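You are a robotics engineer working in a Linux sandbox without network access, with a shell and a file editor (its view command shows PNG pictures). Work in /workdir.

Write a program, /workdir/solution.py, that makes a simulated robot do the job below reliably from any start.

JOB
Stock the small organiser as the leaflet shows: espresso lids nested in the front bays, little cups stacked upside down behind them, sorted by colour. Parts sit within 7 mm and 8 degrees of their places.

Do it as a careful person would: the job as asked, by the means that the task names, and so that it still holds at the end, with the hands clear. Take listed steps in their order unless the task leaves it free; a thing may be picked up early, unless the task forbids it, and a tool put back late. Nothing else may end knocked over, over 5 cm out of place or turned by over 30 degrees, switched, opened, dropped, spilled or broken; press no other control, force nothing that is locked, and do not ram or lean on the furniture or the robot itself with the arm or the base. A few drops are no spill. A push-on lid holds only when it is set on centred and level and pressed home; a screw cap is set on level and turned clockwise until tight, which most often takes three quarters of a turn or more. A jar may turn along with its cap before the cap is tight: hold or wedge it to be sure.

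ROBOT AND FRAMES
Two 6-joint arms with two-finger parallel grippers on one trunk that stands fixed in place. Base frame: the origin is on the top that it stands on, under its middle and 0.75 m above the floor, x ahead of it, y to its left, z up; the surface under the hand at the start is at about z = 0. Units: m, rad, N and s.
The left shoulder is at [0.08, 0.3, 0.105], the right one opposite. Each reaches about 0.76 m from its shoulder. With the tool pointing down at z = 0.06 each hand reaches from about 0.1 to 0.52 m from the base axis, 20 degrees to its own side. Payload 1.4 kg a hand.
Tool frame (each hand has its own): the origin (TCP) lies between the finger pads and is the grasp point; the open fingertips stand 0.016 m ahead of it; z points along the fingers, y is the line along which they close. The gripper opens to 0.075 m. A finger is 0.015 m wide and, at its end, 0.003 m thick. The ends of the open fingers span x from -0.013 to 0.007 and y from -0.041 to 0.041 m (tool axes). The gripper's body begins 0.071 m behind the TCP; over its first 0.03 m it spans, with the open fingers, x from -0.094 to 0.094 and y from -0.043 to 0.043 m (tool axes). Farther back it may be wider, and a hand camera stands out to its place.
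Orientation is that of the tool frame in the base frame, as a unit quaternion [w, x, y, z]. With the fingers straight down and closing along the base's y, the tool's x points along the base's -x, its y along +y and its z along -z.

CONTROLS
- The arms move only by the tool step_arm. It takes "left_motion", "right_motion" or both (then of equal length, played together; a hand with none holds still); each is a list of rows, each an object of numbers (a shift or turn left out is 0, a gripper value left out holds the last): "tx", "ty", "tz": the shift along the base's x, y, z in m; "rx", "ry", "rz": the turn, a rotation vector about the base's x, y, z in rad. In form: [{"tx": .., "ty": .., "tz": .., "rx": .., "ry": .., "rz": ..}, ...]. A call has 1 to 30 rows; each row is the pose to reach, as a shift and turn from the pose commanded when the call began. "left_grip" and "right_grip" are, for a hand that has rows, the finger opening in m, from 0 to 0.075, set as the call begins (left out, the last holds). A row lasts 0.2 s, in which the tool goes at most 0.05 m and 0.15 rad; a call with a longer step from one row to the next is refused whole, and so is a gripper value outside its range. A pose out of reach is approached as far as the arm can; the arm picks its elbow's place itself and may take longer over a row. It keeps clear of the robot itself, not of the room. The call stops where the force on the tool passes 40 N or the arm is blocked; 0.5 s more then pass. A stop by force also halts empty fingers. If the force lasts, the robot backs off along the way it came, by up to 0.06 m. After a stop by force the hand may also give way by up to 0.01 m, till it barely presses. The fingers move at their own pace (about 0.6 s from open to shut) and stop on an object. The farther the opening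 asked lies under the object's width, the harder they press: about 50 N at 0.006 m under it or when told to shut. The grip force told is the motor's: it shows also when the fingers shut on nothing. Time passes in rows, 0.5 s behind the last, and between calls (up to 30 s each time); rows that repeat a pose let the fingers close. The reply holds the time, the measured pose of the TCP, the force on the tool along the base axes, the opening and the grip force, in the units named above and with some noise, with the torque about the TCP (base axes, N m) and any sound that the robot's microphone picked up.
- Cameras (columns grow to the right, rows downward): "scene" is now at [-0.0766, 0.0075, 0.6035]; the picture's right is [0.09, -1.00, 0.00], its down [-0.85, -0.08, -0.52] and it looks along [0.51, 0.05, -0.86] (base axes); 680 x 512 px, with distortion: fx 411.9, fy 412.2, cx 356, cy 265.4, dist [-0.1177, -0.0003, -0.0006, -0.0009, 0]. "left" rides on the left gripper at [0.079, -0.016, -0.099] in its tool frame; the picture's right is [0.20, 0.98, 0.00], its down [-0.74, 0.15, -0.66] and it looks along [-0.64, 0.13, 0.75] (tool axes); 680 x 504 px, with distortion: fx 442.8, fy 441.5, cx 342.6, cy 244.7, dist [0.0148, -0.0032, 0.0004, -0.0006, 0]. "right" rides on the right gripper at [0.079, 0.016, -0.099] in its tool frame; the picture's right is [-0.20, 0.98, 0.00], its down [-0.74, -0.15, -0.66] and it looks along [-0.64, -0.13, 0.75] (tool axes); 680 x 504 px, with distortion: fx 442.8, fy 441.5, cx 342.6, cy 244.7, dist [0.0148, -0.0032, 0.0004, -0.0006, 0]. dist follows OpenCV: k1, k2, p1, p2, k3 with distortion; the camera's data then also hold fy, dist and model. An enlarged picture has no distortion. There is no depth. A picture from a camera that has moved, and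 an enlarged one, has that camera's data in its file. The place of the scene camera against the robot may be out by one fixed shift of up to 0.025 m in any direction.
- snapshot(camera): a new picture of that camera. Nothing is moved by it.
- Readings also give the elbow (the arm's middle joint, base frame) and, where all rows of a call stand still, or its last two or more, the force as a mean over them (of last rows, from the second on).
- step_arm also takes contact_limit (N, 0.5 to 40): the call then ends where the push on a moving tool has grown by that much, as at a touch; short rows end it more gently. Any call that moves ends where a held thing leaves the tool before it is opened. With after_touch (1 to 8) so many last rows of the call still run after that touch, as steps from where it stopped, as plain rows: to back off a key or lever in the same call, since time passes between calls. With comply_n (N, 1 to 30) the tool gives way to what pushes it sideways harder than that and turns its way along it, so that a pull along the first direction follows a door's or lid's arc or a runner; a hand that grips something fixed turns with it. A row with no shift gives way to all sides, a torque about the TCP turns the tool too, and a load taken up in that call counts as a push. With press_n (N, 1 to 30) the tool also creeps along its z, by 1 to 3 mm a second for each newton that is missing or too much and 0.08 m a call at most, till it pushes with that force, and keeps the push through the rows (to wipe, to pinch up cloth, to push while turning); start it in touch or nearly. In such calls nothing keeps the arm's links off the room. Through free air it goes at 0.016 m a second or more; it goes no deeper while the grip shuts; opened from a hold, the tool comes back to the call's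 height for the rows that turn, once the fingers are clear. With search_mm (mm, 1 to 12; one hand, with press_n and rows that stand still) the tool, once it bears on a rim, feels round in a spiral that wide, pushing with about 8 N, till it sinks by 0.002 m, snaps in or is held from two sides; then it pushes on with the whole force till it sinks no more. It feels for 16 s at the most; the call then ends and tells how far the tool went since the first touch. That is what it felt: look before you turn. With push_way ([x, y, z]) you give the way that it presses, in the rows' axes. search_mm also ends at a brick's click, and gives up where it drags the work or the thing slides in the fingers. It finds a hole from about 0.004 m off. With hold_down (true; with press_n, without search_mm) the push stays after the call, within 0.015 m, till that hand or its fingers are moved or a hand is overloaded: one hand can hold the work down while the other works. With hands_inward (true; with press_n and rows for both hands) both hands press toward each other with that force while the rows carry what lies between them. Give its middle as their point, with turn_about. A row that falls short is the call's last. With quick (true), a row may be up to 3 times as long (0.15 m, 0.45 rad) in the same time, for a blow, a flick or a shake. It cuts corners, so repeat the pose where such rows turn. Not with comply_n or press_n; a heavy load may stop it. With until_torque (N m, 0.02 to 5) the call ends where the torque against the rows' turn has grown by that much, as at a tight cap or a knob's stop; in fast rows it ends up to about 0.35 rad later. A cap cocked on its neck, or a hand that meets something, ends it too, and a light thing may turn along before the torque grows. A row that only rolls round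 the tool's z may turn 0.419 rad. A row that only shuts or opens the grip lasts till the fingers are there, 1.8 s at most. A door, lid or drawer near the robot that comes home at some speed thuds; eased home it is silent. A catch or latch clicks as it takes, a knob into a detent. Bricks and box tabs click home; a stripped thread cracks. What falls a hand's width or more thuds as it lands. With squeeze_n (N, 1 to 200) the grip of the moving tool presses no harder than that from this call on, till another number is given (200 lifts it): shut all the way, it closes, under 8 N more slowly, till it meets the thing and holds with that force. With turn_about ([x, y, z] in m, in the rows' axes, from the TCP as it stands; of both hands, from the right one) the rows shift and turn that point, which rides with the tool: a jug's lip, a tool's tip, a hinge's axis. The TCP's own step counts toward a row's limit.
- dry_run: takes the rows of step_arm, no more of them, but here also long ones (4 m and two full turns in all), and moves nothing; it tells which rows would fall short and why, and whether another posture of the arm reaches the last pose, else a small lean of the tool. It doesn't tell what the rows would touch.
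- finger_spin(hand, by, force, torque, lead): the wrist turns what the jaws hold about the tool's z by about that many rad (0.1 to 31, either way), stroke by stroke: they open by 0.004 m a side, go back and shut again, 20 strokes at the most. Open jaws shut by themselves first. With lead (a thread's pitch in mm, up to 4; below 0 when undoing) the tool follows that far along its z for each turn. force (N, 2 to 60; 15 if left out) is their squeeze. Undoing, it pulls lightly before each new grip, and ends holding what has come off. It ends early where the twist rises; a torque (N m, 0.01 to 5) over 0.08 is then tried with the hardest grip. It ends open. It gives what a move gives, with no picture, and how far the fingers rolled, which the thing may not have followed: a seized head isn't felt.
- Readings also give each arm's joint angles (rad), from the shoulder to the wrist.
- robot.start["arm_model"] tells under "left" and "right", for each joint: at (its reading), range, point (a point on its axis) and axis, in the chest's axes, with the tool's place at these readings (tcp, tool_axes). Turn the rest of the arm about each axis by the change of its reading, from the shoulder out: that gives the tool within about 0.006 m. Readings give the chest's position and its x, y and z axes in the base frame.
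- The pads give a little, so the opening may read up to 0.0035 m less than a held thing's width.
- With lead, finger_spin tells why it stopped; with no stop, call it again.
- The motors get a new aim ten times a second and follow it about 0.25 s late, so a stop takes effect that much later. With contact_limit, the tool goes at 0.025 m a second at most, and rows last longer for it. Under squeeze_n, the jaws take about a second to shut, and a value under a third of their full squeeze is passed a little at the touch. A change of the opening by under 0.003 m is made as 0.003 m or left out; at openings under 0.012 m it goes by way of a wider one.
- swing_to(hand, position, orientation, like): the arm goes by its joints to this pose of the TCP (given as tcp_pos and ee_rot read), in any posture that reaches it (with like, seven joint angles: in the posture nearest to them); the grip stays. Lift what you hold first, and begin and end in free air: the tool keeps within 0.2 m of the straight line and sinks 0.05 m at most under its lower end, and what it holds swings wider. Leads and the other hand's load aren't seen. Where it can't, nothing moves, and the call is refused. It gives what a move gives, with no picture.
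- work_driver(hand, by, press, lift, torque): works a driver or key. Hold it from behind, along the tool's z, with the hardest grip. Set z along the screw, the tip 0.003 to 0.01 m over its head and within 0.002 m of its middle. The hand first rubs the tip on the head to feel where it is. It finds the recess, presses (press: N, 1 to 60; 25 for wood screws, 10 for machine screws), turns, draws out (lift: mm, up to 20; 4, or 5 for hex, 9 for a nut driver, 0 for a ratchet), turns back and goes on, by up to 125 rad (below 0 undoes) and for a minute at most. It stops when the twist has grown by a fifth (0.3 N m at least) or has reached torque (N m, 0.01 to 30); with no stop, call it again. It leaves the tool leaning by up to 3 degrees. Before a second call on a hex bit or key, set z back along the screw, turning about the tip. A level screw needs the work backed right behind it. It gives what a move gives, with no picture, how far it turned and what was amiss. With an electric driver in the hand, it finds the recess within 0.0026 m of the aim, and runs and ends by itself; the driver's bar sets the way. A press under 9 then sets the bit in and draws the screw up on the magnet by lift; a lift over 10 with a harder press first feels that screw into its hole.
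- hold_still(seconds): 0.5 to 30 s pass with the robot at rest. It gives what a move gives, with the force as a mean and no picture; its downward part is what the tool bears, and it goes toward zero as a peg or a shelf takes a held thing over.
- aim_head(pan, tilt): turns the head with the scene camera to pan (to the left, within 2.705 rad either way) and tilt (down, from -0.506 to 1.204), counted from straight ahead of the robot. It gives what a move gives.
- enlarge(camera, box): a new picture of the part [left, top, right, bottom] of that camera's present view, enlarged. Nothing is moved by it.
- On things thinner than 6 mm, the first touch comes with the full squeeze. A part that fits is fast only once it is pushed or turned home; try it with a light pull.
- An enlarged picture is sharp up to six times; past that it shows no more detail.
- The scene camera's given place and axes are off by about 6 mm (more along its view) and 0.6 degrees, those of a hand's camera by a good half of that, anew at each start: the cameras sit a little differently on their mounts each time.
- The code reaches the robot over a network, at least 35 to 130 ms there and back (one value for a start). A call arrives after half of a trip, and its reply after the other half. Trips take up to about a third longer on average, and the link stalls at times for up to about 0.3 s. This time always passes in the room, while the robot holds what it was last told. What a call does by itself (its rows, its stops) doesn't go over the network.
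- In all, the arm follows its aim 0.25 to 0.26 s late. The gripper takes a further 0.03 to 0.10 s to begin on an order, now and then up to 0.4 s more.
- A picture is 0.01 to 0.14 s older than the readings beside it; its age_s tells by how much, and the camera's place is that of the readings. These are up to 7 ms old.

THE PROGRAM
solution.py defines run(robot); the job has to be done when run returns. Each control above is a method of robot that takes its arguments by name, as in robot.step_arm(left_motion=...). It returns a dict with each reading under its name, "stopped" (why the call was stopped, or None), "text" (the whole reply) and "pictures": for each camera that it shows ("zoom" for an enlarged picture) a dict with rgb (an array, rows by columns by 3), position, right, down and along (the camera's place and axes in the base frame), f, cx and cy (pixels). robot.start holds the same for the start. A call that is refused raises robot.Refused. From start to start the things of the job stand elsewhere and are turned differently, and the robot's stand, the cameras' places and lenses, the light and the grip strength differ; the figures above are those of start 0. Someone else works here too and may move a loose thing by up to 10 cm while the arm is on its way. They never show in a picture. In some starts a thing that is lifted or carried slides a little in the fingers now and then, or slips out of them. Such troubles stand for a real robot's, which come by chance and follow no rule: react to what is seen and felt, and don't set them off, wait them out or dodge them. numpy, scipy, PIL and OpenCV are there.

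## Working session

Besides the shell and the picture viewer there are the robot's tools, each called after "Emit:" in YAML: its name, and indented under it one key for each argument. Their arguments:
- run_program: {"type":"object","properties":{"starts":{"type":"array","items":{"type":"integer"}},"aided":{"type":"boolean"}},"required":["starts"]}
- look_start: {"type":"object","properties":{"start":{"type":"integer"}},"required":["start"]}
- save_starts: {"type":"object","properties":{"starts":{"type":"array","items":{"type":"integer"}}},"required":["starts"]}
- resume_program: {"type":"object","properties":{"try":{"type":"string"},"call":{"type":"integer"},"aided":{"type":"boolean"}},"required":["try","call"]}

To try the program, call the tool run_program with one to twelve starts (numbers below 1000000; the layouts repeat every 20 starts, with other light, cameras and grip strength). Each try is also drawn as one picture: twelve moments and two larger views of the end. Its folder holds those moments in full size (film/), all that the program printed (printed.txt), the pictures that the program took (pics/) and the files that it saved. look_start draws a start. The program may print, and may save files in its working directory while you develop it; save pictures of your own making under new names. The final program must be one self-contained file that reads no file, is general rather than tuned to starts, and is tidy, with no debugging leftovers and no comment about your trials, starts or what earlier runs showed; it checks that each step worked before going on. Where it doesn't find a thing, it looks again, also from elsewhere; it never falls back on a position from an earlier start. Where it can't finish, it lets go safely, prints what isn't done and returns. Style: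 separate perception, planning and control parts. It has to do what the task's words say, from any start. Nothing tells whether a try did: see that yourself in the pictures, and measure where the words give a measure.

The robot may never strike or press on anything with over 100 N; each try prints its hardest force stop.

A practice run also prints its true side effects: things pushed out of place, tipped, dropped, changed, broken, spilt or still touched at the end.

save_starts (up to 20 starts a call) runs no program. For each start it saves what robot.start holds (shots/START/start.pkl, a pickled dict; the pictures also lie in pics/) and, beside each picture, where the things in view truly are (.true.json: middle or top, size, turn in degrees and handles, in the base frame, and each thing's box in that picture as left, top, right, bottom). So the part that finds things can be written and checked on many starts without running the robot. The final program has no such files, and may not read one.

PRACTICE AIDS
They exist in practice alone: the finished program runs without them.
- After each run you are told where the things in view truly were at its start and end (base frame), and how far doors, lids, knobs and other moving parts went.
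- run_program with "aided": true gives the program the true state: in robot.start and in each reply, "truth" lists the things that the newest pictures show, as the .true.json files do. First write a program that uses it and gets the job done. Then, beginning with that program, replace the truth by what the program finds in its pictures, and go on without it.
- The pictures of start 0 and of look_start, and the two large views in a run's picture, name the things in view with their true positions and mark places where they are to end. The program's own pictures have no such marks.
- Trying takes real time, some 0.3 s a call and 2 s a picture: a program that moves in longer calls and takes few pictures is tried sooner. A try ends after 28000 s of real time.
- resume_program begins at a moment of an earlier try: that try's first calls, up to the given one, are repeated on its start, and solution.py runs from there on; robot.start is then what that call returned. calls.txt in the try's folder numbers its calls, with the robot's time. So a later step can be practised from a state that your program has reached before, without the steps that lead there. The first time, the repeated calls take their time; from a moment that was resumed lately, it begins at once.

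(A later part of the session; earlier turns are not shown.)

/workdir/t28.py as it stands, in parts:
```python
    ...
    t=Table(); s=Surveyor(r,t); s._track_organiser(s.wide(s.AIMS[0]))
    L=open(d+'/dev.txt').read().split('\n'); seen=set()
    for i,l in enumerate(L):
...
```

```bash
cd /workdir; grep -H -B4 '!!' runs/017*/dev.txt | cut -c1-220 | sed 's#runs/017_##; s#/dev.txt##' | head -120; grep -c STOP runs/017*/dev.txt; cat t30.py; cat t6.py; cat pv.py
```

```text
start42-54 t96 MOVE white cup at (0.448, 0.186) left lean -0 yaw -84 -> -75 [150.   0.] cost 6.5
start42-57 t108 locate s0.56 v1.00 [-2.4  2.5 -3.9  0.1 -0.1 -0. ] {'again': False}
start42-57 t108 mark mark None
start42-61 t111 locate s0.40 v1.00 [-2.2 -0.5 -1.5 -0.2 -0.4  0. ] {'again': True}
start42:61 t111 !! Trying again, because the white cup at (0.448, 0.186) is not there.
--
start42-166 t268 STOP gap 48.2/1.8 Fz -0.1 {'stop': None}
start42-167 t268 STOP gap 48.2/2.3 Fz -0.1 {'stop': None}
start42-168 t269 STOP gap 48.2/1.9 Fz 0.5 {'stop': None}
start42-169 t270 STOP gap 48.2/1.9 Fz -0.4 {'stop': None}
start42:169 t270 !! Trying again, because the left arm does not get to where it should.
--
start42-339 t529 MOVE black lid at (0.349, 0.186) left lean -0 yaw -99 -> -45 [150.   0.] cost 8.7
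start42-342 t541 locate s0.50 v1.00 [ 0.  -3.9 -3.2  0.7  0.8 -0. ] {'again': False}
start42-342 t541 mark mark 1
start42-345 t543 locate s0.42 v1.00 [-0.7  0.8  1.7  0.3  0.4  0. ] {'again': True}
start42:345 t543 !! Trying again, because the black lid at (0.349, 0.186) is not there.
--
start43-33 t69 survey org [333.3  16.8] 0.1 loose 11 all True
start43-34 t69 survey org [333.3  16.8] 0.1 loose 11 all True
start43-34 t69 MOVE white cup at (0.450, -0.146) right lean 17 yaw -0 -> 25 BAY cost 1.3
start43-37 t80 locate s0.19 v1.00 [-12.2 -14.8  -3.   -0.8   0.2  -0.1] {'again': False}
start43:37 t80 !! Trying again, because the white cup at (0.450, -0.146) is not there.
--
start43-57 t116 STOP gap 48.3/1.5 Fz -2.1 {'stop': None}
start43-61 t118 held s0.65 v0.77 [ 0.5 -0.7 -0.2 -0.3 -0.1 -3.3] gap 48.3/1.8 Fz -2.1 mark -2
start43-61 t118 locate s0.90 v0.23 [-0.7 -0.2  2.  -0.1  0.1  0.1] {'again': True}
start43-62 t120 down [ 10.9  15.9 -20.5   3.6  -2.8   0.4] gap 48.3/1.7 Fz 0.0
start43:62 t120 !! Trying again, because something is in the right hand's way.
--
start43-332 t540 MOVE black lid at (0.340, 0.275) left lean -0 yaw -99 -> -45 [150.   0.] cost 7.8
start43-335 t551 locate s0.53 v1.00 [-0.6 -3.  -3.9  0.   0.9 -0. ] {'again': False}
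start43-335 t551 mark mark 1
start43-337 t553 locate s0.45 v1.00 [ 1.3  0.6  2.   0.  -0.1  0. ] {'again': True}
start43:337 t553 !! Trying again, because the black lid at (0.340, 0.275) is not there.
--
start44-0 t0 mount s0.84 v1.00 [ 4.4  1.9 -2.2 -0.1  0.1  0.1]
start44-2 t6 mount s0.77 v1.00 [-0.2 -0.  -0.3  0.5 -0.  -0.4]
start44-11 t13 survey org [363.1 -63.9] -2.0 loose 11 all True
start44-14 t29 locate s0.31 v0.70 [-25.1 -19.8 -55.   -1.5   2.4  -1.8] {'again': False}
start44:14 t29 !! Trying again, because the organiser is not where it was.
--
start45-191 t338 MOVE black lid at (0.237, 0.179) left lean 17 yaw -71 -> -0 BAY cost 6.9
start45-193 t350 locate s0.76 v1.00 [-15.8   2.8  -3.1   0.6   0.2  -0.1] {'again': False}
start45-193 t350 mark mark 0
start45-195 t352 locate s0.09 v1.00 [-1.6 -3.5  2.8  0.   0.1 -0. ] {'again': True}
start45:195 t352 !! Trying again, because the black lid at (0.237, 0.179) is not there.
--
start45-303 t543 STOP gap 75.0/0.1 Fz 0.7 {'stop': None}
start45-304 t544 STOP gap 75.0/0.1 Fz 0.4 {'stop': None}
start45-305 t545 STOP gap 75.0/0.1 Fz 0.1 {'stop': None}
start45-306 t546 STOP gap 75.0/0.1 Fz 0.4 {'stop': None}
start45:306 t546 !! Trying again, because the left arm does not get to where it should.
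--
start45-314 t570 STOP gap 75.0/0.0 Fz 0.7 {'stop': None}
start45-315 t570 STOP gap 75.0/0.1 Fz 0.0 {'stop': None}
start45-316 t571 STOP gap 75.0/0.0 Fz 0.1 {'stop': None}
start45-317 t572 STOP gap 75.0/0.1 Fz -1.2 {'stop': None}
start45:317 t572 !! Trying again, because the left arm does not get to where it should.
--
start46-151 t238 STOP gap 47.1/2.1 Fz -0.6 {'stop': None}
start46-152 t239 STOP gap 47.1/2.1 Fz -0.8 {'stop': None}
start46-153 t240 STOP gap 47.1/1.4 Fz -1.3 {'stop': None}
start46-154 t241 STOP gap 47.1/1.4 Fz -0.9 {'stop': None}
start46:154 t241 !! Trying again, because the left arm does not get to where it should.
--
start47-424 t693 STOP gap 63.9/14.9 Fz -0.2 {'stop': None}
start47-425 t694 STOP gap 63.9/14.9 Fz -0.2 {'stop': None}
start47-426 t695 STOP gap 63.9/15.0 Fz 0.5 {'stop': None}
start47-427 t696 STOP gap 63.9/15.3 Fz -0.5 {'stop': None}
start47:427 t696 !! Trying again, because the left arm does not get to where it should.
--
start47-434 t717 STOP gap 63.9/14.7 Fz 0.5 {'stop': None}
start47-435 t718 STOP gap 63.9/14.7 Fz 0.0 {'stop': None}
start47-436 t719 STOP gap 63.9/14.7 Fz 0.9 {'stop': None}
start47-437 t720 STOP gap 63.9/15.3 Fz 0.9 {'stop': None}
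start47:437 t720 !! Trying again, because the left arm does not get to where it should.
--
start48-      TRUE lid [0.3 0.5] z 21 yaw 0 tilt 0 
start48-      TRUE lid [-0.7 -0.5] z 6 yaw 1 tilt 0
start48-341 t558 MOVE white lid at (0.330, -0.260) right lean 17 yaw -20 -> 1 BAY cost 6.1
start48-344 t570 locate s0.45 v1.00 [ 0.9 -0.  -1.9 -0.3  0.4  0. ] {'again': False}
start48:344 t570 !! Trying again, because the white lid at (0.330, -0.260) is not there.
--
start50-      TRUE cup [-1.3  0.5] z 40 yaw 1 tilt 0 
start50-      TRUE cup [-0.3 -0.5] z 28 yaw 180 tilt 0
start50-136 t221 MOVE brown cup at (0.430, 0.141) left lean 17 yaw -21 -> -45 BAY cost 1.0
start50-139 t231 locate s0.19 v1.00 [-9.1 18.9  0.8  1.7 -0.3  0.1] {'again': False}
start50:139 t231 !! Trying again, because the brown cup at (0.430, 0.141) is not there.
--
start50-      TRUE cup [-0.3 -0.5] z 28 yaw 180 tilt 0
start50-144 t237 MOVE brown cup at (0.452, 0.087) left lean 17 yaw -35 -> -35 BAY cost 1.5
start50-147 t251 locate s0.77 v1.00 [ 1.8 -2.2 -2.8  0.6  1.3  0.1] {'again': False}
start50-147 t251 mark mark 26
start50:147 t251 !! Trying again, because the brown cup at (0.452, 0.087) is turned otherwise than it seemed.
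--
start52-405 t678 STOP gap 63.7/22.2 Fz 0.0 {'stop': None}
start52-406 t679 STOP gap 63.7/22.4 Fz -0.1 {'stop': None}
start52-407 t680 STOP gap 63.7/21.5 Fz -0.3 {'stop': None}
start52-408 t680 STOP gap 63.7/21.7 Fz -0.5 {'stop': None}
start52:408 t680 !! Trying again, because the left arm does not get to where it should.
runs/017_start42/dev.txt:10
runs/017_start43/dev.txt:7
runs/017_start44/dev.txt:5
runs/017_start45/dev.txt:13
runs/017_start46/dev.txt:10
runs/017_start47/dev.txt:13
runs/017_start48/dev.txt:4
runs/017_start50/dev.txt:5
runs/017_start51/dev.txt:5
runs/017_start52/dev.txt:9
from dev import *
exec(open('rec.py').read())
np.set_printoptions(precision=0)
out=[]
for d in sorted(sum([glob.glob('runs/'+a+'*') for a in sys.argv[1:]],[])):
    r=Replay.__new__(Replay); r.rec=pickle.load(open(d+'/log.pkl','rb')); r.start=r.rec[0][2]
    M={h:Arm(r,h).model for h in HANDS}
    for k,(n,a,e) in enumerate(r.rec):
        if n!='step_arm': continue
        h='left' if 'left_motion' in a else 'right'; m=M[h]; T=toolpose(e,h); P=apply(T,gripper_points(e[h+'_finger_gap']))
        own=np.linalg.norm(P[:,:2]-m.foot,axis=1); mast=np.linalg.norm(P[:,:2],axis=1)
        el=np.array(e[h+'_elbow']); sh=m.points[1]*[0,0,1]+np.r_[m.foot,0]+(np.r_[el[:2]-m.foot,0]*0)
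        t=np.clip((P-sh)@(el-sh)/np.dot(el-sh,el-sh),0,1); up=np.linalg.norm(P-sh-t[:,None]*(el-sh),axis=1)
        body="robot's body" in e['text']
        if body or own.min()<0.085 or mast.min()<0.075 or up.min()<0.08:
            out.append((d[9:],k,h,'BODY' if body else '',own.min()*1e3,apply(inverse(T),P[own.argmin()])*1e3,P[own.argmin(),2]*1e3,mast.min()*1e3,P[mast.argmin(),2]*1e3,up.min()*1e3,apply(inverse(T),P[up.argmin()])*1e3,T[:3,3]*1e3))
for o in sorted(out,key=lambda o:(o[3]=='',o[4]))[:45]: print('%s %d %s %4s own %.0f %s z%.0f | mast %.0f z%.0f | upper %.0f %s | tcp %s'%o)
print(len(out),'min mast ok',sorted(round(o[7]) for o in out if not o[3])[:20])
from dev import *
exec(open('rec.py').read())
import time
def bigorg(T):
    # true clutter of the big organiser etc. from the truth list
    lid=[t for t in T if t['name']=='cup lid' and t['centre'][1]>0.2][0]['centre']
    cups=[t for t in T if t['name']=='paper cup']
    def dist(p):
        x=p[...,0]-(lid[0]-0.056); y=p[...,1]-(lid[1]-0.056); z=p[...,2]
        d=np.maximum.reduce([-x,-y,z-np.interp(x,(0,0.18),(0.054,0.136))])
        for t in T:
            if t['name'] in('paper cup','cup lid'):
                d=np.minimum(d,np.maximum.reduce([np.hypot(p[...,0]-t['centre'][0],p[...,1]-t['centre'][1])-t['size'][0]/2,z-t['foot_top_z'][1],t['foot_top_z'][0]-z]))
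        return d.min(-1)
    return dist
for d in sorted(glob.glob('runs/008_*')):
    if len(sys.argv)>1 and d.split('start')[1] not in sys.argv[1:]: continue
    r=Replay.__new__(Replay)
    r.rec=pickle.load(open(d+'/log.pkl','rb')); r.start=r.rec[0][2]; r.k=4
    t=Table(); s=Surveyor(r,t); s.survey()
    T=r.rec[6][2]['truth']; T=T if isinstance(T,list) else T['things']
    o=[x for x in T if x['name']=='small organiser'][0]; shift=np.r_[np.array(o['centre'][:2])-t.organiser[:2,3],0]
    dist=bigorg(json.load(open(glob.glob('/workdir/shots/%d/**/*scene*.true.json'%(int(d.split('start')[1])%20),recursive=True)[0]))['things'])
    models={h:Arm(r,h).model for h in HANDS}
    print(d,[(p[:2,3]/MM).round() for _,p in t.things()[:2]]); n=0
    for bay in LEAFLET:
        while t.lacking(bay):
            t0=time.time(); P=Planner(t,models,[]); m=P.next_move(bay); dt=time.time()-t0
            if m is None: print('   NO MOVE',bay); break
            G=m.part.pose@m.grasp; Q=m.target.pose@m.grasp
            yaw=lambda G: np.arctan2(-G[0,1],G[1,1])/DEG
            pts=gripper_points(HANDLING[bay.shape].opened); n+=1
            load=apply(inverse(m.grasp),m.part.shape.hull())
            t.loose.remove(m.part)
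            rt=P.route(m.hand,shifted(G,HOVER*UP),m.target.look_from(Q) if m.target.bay else shifted(Q,HOVER*UP),np.vstack([gripper_points(0.06),load]))
            print('  %-30s %-5s lean %2.0f yaw %4.0f -> %4.0f %s cost %5.1f | known %3.0f %3.0f clut %3.0f %3.0f true %3.0f %3.0f | z %3.0f rt %3.0f %3.0f | %.1fs'%(m.part,m.hand,np.arccos(-G[2,2])/DEG,yaw(G),yaw(Q),'BAY        ' if m.target.bay else '(%3.0f,%5.0f)'%tuple(Q[:2,3]/MM),m.cost,
              P.room.to_known(apply(G,pts))/MM,P.room.to_known(apply(Q,gripper_points(HANDLING[bay.shape].released)),None,m.target.bay)/MM,P.room.to_clutter(apply(G,pts)[None])[0]/MM,P.room.to_clutter(apply(Q,pts)[None])[0]/MM,dist(apply(G,pts)+shift)/MM,dist(apply(G@STANDOFF,pts)+shift)/MM,
              np.array(rt)[:,2,3].max()/MM,P.room.to_known(apply(np.array(rt),np.vstack([pts,load]))).min()/MM,dist(apply(np.array(rt),np.vstack([pts,load]))+shift).min()/MM,dt))
            if m.target.bay: t.stocked[bay].append(bay.seat(len(t.stocked[bay])))
            else: t.loose.append(Part(m.part.shape,m.part.colour,m.target.pose))
            if n>30: break
from dev import *
# pv.py run cols scale gamma call call ...   (pictures by call index; a-b ranges take all hand pictures)
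d=glob.glob('runs/'+sys.argv[1])[0]; rec=pickle.load(open(d+'/log.pkl','rb')); ims=[]
for a in sys.argv[5:]:
    ks=range(int(a.split('-')[0]),int(a.split('-')[1])+1) if '-' in a else [int(a)]
    for k in ks:
        if k<len(rec):
            for n,p in (rec[k][2].get('pictures') or {}).items():
                if '-' in a and n not in HANDS: continue
                ims.append(label(np.ascontiguousarray((255*(np.asarray(p['rgb'])/255)**float(sys.argv[4])).astype(np.uint8)),'%d %s'%(k,n),(5,30),1.0))
sheet(ims,cols=int(sys.argv[2]),scale=float(sys.argv[3]))
```

```bash
cd /workdir; export OMP_NUM_THREADS=1; cat dev.py; timeout 500 python t30.py 017 2>&1 | cut -c1-200 | head -50
```

```text
import pickle, json, sys, glob, os, dataclasses
exec(''.join(open(f).read() for f in sorted(glob.glob('/workdir/src/*.py'))))
def log(*a,**k): pass
from PIL import Image
from scipy.optimize import least_squares
np.set_printoptions(precision=2,suppress=True,linewidth=170)
def loadlog(d): return {n:e for n,e in pickle.load(open(f'/workdir/runs/{d}/log.pkl','rb')) if 'pic' in e}
def toolpose(e,h):
    q=e[h+'_ee_rot']; return make_pose(e[h+'_tcp_pos'],Rotation.from_quat([q[1],q[2],q[3],q[0]]).as_matrix())
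def draw(view,items,gamma=0.7,scale=1):
    im=(255*(view.rgb/255)**gamma).astype(np.uint8)
    im[view.open==0]=(im[view.open==0]*0.6+np.array([0,0,70])).astype(np.uint8)
    im=cv2.resize(im,None,fx=scale,fy=scale,interpolation=cv2.INTER_CUBIC)
    for it in items:
        shape,pose=it[:2]; col=it[2] if len(it)>2 else (255,0,0)
        _,px,_=outline_in(view,shape,pose)
        for p in px:
            if np.abs(p).max()<3000: cv2.circle(im,tuple(np.rint(((p+0.5)*scale-0.5)*16).astype(int)),14,col,-1,cv2.LINE_AA,4)
    return im
def sheet(ims,out='/workdir/v/a.png',cols=3,scale=1.0):
    ims=[cv2.resize(i,None,fx=scale,fy=scale,interpolation=cv2.INTER_AREA) if scale!=1 else i for i in ims]
    w=max(i.shape[1] for i in ims); h=max(i.shape[0] for i in ims)
    M=np.zeros((h*((len(ims)+cols-1)//cols),w*cols,3),np.uint8)
    for k,i in enumerate(ims): M[(k//cols)*h:(k//cols)*h+i.shape[0],(k%cols)*w:(k%cols)*w+i.shape[1]]=i
    Image.fromarray(M).save(out)
def label(im,t,at=(5,20),s=0.55):
    cv2.putText(im,t,at,0,s,(0,0,0),3); cv2.putText(im,t,at,0,s,(255,255,0),1); return im
def mmdeg(d): return np.r_[d[:3]/MM,d[3:]/DEG]
def nominal(h):
    s=1 if h=='right' else -1
    R=np.array([[-s*0.2030,0.9792,0],[-0.7384,-s*0.1531,-0.6569],[-0.6432,-s*0.1334,0.7540]]).T
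    return make_pose([0.079,s*0.0162,-0.0996],Rotation.from_matrix(R).as_matrix())
U=np.array([MM,MM,MM,DEG,DEG,DEG])
def shapefit(items,mk,v,vsig,iters=4,reach=3):
    """items: [view,arg,key,pose,prior,sig]; joint GN on shape + pose per key"""
    v0=v.copy(); keys=sorted({i[2] for i in items}); poses={i[2]:i[3] for i in items}; pri={i[2]:(i[4],i[5]) for i in items}
    n=len(v)
    for it in range(iters):
        N=n+6*len(keys); H=np.zeros((N,N)); g=np.zeros(N); rs=[]
        for view,arg,key,*_ in items:
            pose=poses[key]; pts,px,nr=outline_in(view,mk(v,arg),pose)
            off,stg=edges_across(view,px,nr,reach); w=stg*np.exp(-0.5*(off/(reach*0.6))**2); k=w.argmax(1); ar=np.arange(len(k))
            r=off[ar,k]; W=((w.max(1)>0.3)&view.shows(px))/(1+(r/1.0)**2)/4
            J=np.zeros((len(r),N))
            for j in range(n):
                for e in (1e-3,-1e-3,1e-5):
                    v2=v.copy(); v2[j]+=e; p2=outline_in(view,mk(v2,arg),pose)[1]
                    if p2.shape==px.shape and np.abs(p2-px).max()<1: J[:,j]=((p2-px)*nr).sum(1)/e; break
            o=n+6*keys.index(key)
            for j in range(6):
                d=np.zeros(6); d[j]=1e-3*U[j]
                J[:,o+j]=((view.project(apply(moved(pose,d)@inverse(pose),pts))-px)*nr).sum(1)/1e-3
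            H+=J.T@(J*W[:,None]); g+=J.T@(W*r); rs.append(r[W>0])
        H[:n,:n]+=np.diag(1/vsig**2); g[:n]+=(v0-v)/vsig**2
        for k in keys:
            o=n+6*keys.index(k); s=np.array(pri[k][1]); H[o:o+6,o:o+6]+=np.diag(1/s**2); g[o:o+6]+=mmdeg(difference(pri[k][0],poses[k]))/s**2
        d=np.linalg.solve(H,g); v=v+d[:n]
        for k in keys: o=n+6*keys.index(k); poses[k]=moved(poses[k],d[o:o+6]*U)
    print(v,'+-',np.sqrt(np.diag(np.linalg.inv(H))[:n]),'res',np.median(np.abs(np.concatenate(rs))),len(np.concatenate(rs)))
    return v,poses
class Replay:
    class Refused(Exception): pass
    def __init__(s,d):
        s.rec=pickle.load(open(glob.glob(f'/workdir/runs/{d}*/log.pkl')[0],'rb')); s.start=s.rec[0][2]; s.k=0
    def __getattr__(s,n):
        def g(**a):
            s.k+=1
            if s.k>=len(s.rec): raise SystemExit('end of log')
            assert s.rec[s.k][0]==n,(s.k,n,s.rec[s.k][0])
            return s.rec[s.k][2]
        return g
start52 406 left BODY own 37 [ 102.   34. -120.] z135 | mast 215 z250 | upper 46 [ 102.   34. -120.] | tcp [195. 198.  46.]
start52 405 left BODY own 37 [ 102.   34. -120.] z135 | mast 215 z250 | upper 46 [ 102.   34. -120.] | tcp [195. 198.  46.]
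start52 407 left BODY own 37 [ 102.   34. -120.] z135 | mast 215 z250 | upper 46 [ 102.   34. -120.] | tcp [195. 198.  46.]
start52 408 left BODY own 37 [ 102.   34. -120.] z135 | mast 215 z250 | upper 46 [ 102.   34. -120.] | tcp [195. 198.  46.]
start45 317 left BODY own 63 [-35.  61. -58.] z127 | mast 131 z167 | upper 67 [-35.  59. -49.] | tcp [145. 204.  64.]
start45 315 left BODY own 63 [-35.  62. -58.] z127 | mast 131 z167 | upper 67 [-35.  59. -49.] | tcp [145. 204.  64.]
start45 316 left BODY own 63 [-35.  62. -58.] z127 | mast 131 z167 | upper 67 [-35.  59. -49.] | tcp [145. 204.  64.]
start45 314 left BODY own 63 [-35.  62. -58.] z127 | mast 131 z167 | upper 67 [-35.  59. -49.] | tcp [145. 204.  64.]
start45 306 left BODY own 65 [-14.  62. -58.] z129 | mast 154 z193 | upper 69 [-14.  59. -49.] | tcp [148. 210.  71.]
start45 304 left BODY own 65 [-14.  62. -58.] z129 | mast 154 z193 | upper 69 [-14.  59. -49.] | tcp [148. 210.  71.]
start45 305 left BODY own 65 [-14.  62. -58.] z129 | mast 154 z193 | upper 69 [-14.  59. -49.] | tcp [148. 210.  71.]
start45 303 left BODY own 65 [-14.  62. -58.] z129 | mast 154 z193 | upper 69 [-14.  59. -49.] | tcp [148. 210.  71.]
start47 426 left BODY own 147 [-55. -56. -58.] z98 | mast 37 z229 | upper 147 [-35. -56. -58.] | tcp [137. 103.  66.]
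start47 427 left BODY own 147 [-55. -56. -58.] z98 | mast 37 z229 | upper 147 [-35. -56. -58.] | tcp [137. 103.  66.]
start47 424 left BODY own 147 [-55. -56. -58.] z98 | mast 38 z229 | upper 147 [-35. -56. -58.] | tcp [138. 103.  66.]
start47 425 left BODY own 147 [-55. -56. -58.] z98 | mast 37 z229 | upper 147 [-35. -56. -58.] | tcp [138. 103.  66.]
start47 434 left BODY own 150 [  7. -56. -71.] z162 | mast 24 z142 | upper 156 [  7. -56. -71.] | tcp [116.  92. 100.]
start47 436 left BODY own 150 [  7. -56. -71.] z162 | mast 24 z142 | upper 156 [  7. -56. -71.] | tcp [116.  92. 100.]
start47 437 left BODY own 150 [  7. -56. -71.] z162 | mast 24 z142 | upper 156 [  7. -56. -71.] | tcp [116.  92. 100.]
start47 435 left BODY own 151 [  7. -56. -71.] z162 | mast 24 z142 | upper 156 [  7. -56. -71.] | tcp [116.  92. 100.]
start44 215 left      own 53 [ 102.   -0. -120.] z250 | mast 356 z250 | upper 91 [ 102.   -0. -120.] | tcp [121. 461. 147.]
start44 83 left      own 54 [ 102.    0. -120.] z258 | mast 357 z259 | upper 94 [ 102.    0. -120.] | tcp [120. 464. 156.]
start51 333 left      own 55 [ 102.   34. -120.] z221 | mast 199 z216 | upper 84 [ 102.   34. -120.] | tcp [203. 210. 120.]
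start47 454 right      own 55 [ 102.   34. -120.] z210 | mast 124 z207 | upper 86 [ 102.   34. -120.] | tcp [ 154. -135.  123.]
start43 390 left      own 56 [ 102.   34. -120.] z217 | mast 193 z216 | upper 87 [ 102.   34. -120.] | tcp [200. 208. 120.]
start44 336 left      own 56 [ 102.    0. -120.] z257 | mast 359 z258 | upper 92 [ 102.    0. -120.] | tcp [124. 461. 153.]
start44 287 left      own 56 [ 102.   -0. -120.] z253 | mast 359 z253 | upper 92 [ 102.   -0. -120.] | tcp [122. 463. 148.]
start44 405 left      own 56 [ 102.   -0. -120.] z255 | mast 359 z256 | upper 92 [ 102.   -0. -120.] | tcp [124. 462. 150.]
start44 164 left      own 56 [ 102.    0. -120.] z254 | mast 359 z255 | upper 92 [ 102.    0. -120.] | tcp [120. 464. 151.]
start44 431 left      own 56 [ 102.   -0. -120.] z257 | mast 359 z258 | upper 93 [ 102.   -0. -120.] | tcp [123. 463. 153.]
start44 430 left      own 57 [ 102.    0. -120.] z257 | mast 354 z258 | upper 93 [ 102.    0. -120.] | tcp [146. 453. 153.]
start44 404 left      own 57 [ 102.   -0. -120.] z255 | mast 354 z255 | upper 93 [ 102.   -0. -120.] | tcp [145. 452. 150.]
start52 410 left      own 57 [ 102.  -34. -120.] z244 | mast 362 z244 | upper 97 [ 102.  -34. -120.] | tcp [101. 488. 158.]
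start44 311 left      own 57 [ 102.   -0. -120.] z251 | mast 360 z252 | upper 92 [ 102.   -0. -120.] | tcp [121. 463. 146.]
start44 82 left      own 57 [ 102.    0. -120.] z256 | mast 349 z257 | upper 95 [ 102.    0. -120.] | tcp [166. 444. 155.]
start46 269 right      own 57 [ 102.   34. -120.] z222 | mast 140 z202 | upper 88 [ 102.   34. -120.] | tcp [ 165. -163.  124.]
start52 343 left      own 58 [ 102.  -34. -120.] z247 | mast 363 z247 | upper 98 [ 102.  -34. -120.] | tcp [ 99. 489. 160.]
start44 335 left      own 58 [ 102.    0. -120.] z256 | mast 355 z257 | upper 93 [ 102.    0. -120.] | tcp [146. 453. 152.]
start52 317 left      own 58 [ 102.  -34. -120.] z244 | mast 363 z244 | upper 97 [ 102.  -34. -120.] | tcp [101. 488. 157.]
start52 445 left      own 58 [ 102.  -34. -120.] z245 | mast 363 z245 | upper 98 [ 102.  -34. -120.] | tcp [ 99. 489. 158.]
start52 494 left      own 58 [ 102.  -34. -120.] z246 | mast 363 z246 | upper 98 [ 102.  -34. -120.] | tcp [100. 489. 159.]
start52 468 left      own 59 [ 102.  -34. -120.] z246 | mast 364 z246 | upper 98 [ 102.  -34. -120.] | tcp [101. 489. 160.]
start52 191 left      own 59 [ 102.  -34. -120.] z250 | mast 364 z250 | upper 99 [ 102.  -34. -120.] | tcp [102. 489. 162.]
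start52 136 left      own 60 [ 102.  -34. -120.] z243 | mast 364 z243 | upper 98 [ 102.  -34. -120.] | tcp [102. 489. 156.]
start52 16 left      own 60 [ 102.  -34. -120.] z244 | mast 361 z244 | upper 99 [ 102.  -34. -120.] | tcp [117. 482. 156.]
765 min mast ok [39, 40, 40, 40, 40, 40, 41, 44, 44, 45, 45, 45, 47, 47, 49, 50, 50, 50, 50, 51]
```

```bash
cd /workdir; cat t28.py t29.py; ls -la insp.pkl; cat t26.py
```

```text
# collects the inspection pictures of runs with the truth
from dev import *
import re
out=[]
for d in sorted(sum([glob.glob('runs/'+a+'*') for a in sys.argv[1:]],[])):
    r=Replay.__new__(Replay); r.rec=pickle.load(open(d+'/log.pkl','rb')); r.start=r.rec[0][2]
    r.k=[k for k,x in enumerate(r.rec) if x[0]=='aim_head'][0]-1
    t=Table(); s=Surveyor(r,t); s._track_organiser(s.wide(s.AIMS[0]))
    L=open(d+'/dev.txt').read().split('\n'); seen=set()
    for i,l in enumerate(L):
        if ' insp ' in l:
            k=int(l.split()[0]); m=next(re.search(r'org \[([^\]]*)\] (\S+)',x) for x in L[i:] if 'survey org' in x)
            org=upright(np.r_[np.array(m.group(1).split(),float)*MM,0],float(m.group(2))*DEG)
            T=r.rec[k][2]['truth']; T=T if isinstance(T,list) else T['things']
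            o=[x for x in T if x['name']=='small organiser'][0]; O=upright((*o['centre'][:2],0),(o['yaw']+90)*DEG)
            st={b:[] for b in range(4)}
            for x in T:
                if x['name'] in('espresso lid','little paper cup'):
                    p=apply(inverse(O),x['centre'])
                    for b,bay in enumerate(LEAFLET):
                        if np.all(np.abs(p-bay.floor)[:2]<0.03) and p[2]<0.1: st[b].append((p[2],p,x['yaw']-o['yaw'],x['tilt']))
            key=tuple(len(v) for v in st.values())
            if key in seen: continue
            seen.add(key); pic=r.rec[k][2]['pictures']['zoom']
            out.append((d[5:],k,pic,s._view(pic).pose,org,{b:sorted(v,key=lambda q:q[0]) for b,v in st.items()}))
    print(d,len(out))
pickle.dump(out,open('insp.pkl','wb'))
from dev import *
np.set_printoptions(precision=1)
D=pickle.load(open('insp.pkl','rb')); R={}; C={}
for d,k,pic,pose,org,st in D:
    close=View(pic,pose)
    f=search_outline(close, ORGANISER, org, belief(0.015, 0.1*DEG, yaw=2 * DEG), 6 * MM, 8 * MM)
    O=upright(on_table(close,f.pose[:3,3]),yaw_of(f.pose)); R.setdefault('org',[]).append(np.r_[f.merit*100,mmdeg(difference(O,org))])
    for b,bay in enumerate(LEAFLET):
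        if not st[b] or (b<3 and st[b+1] and len(st[b+1])>1): continue
        _,p,yaw,tilt=st[b][-1]; seat=O@bay.seat(len(st[b])-1)
        for name,shape,tl in (('crown2',CrownShape(bay.shape),2),('crown1',CrownShape(bay.shape),1)):
            fit=search_outline(close,shape,seat,belief(4*MM,tl*DEG,height=1*MM),10*MM)
            a=mark_turn(close,bay.shape,fit.pose,bay.colour)
            mid=apply(inverse(O)@fit.pose,(0,0,bay.shape.height/2))
            R.setdefault((str(bay),name),[]).append(np.r_[fit.support*100,(mid-p)/MM,np.linalg.norm(mid-apply(bay.seat(len(st[b])-1),(0,0,bay.shape.height/2)))/MM,difference(fit.pose,seat)[3:5]/DEG,np.nan if a is None else wrap(a-yaw*DEG,bay.shape.period)/DEG])
        c=colour_of(close,bay.shape,fit.pose,rings_round(O[:3,3],(0.135,0.14))); C[str(bay),c]=C.get((str(bay),c),0)+1
for k,v in R.items():
    a=np.array(v); print(k,len(a),'nomark',np.isnan(a[:,-1]).sum(),'\n   min',np.nanmin(a,0),'med',np.nanmedian(a,0),'max',np.nanmax(a,0))
print(C)
-rw-r--r-- 1 agent agent 115256881 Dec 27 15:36 insp.pkl
from dev import *
exec(open('rec.py').read())
import cProfile,pstats
r=Replay.__new__(Replay)
r.rec=pickle.load(open('runs/008_start1/log.pkl','rb')); r.start=r.rec[0][2]; r.k=4
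t=Table(); s=Surveyor(r,t); s.survey()
models={h:Arm(r,h).model for h in HANDS}
def f():
    P=Planner(t,models,[]); m=P.next_move(LEAFLET[2]); print(m.part,m.hand,m.cost,m.target.pose[:2,3])
cProfile.run('f()','/tmp/p'); pstats.Stats('/tmp/p').sort_stats('cumtime').print_stats(22)
```

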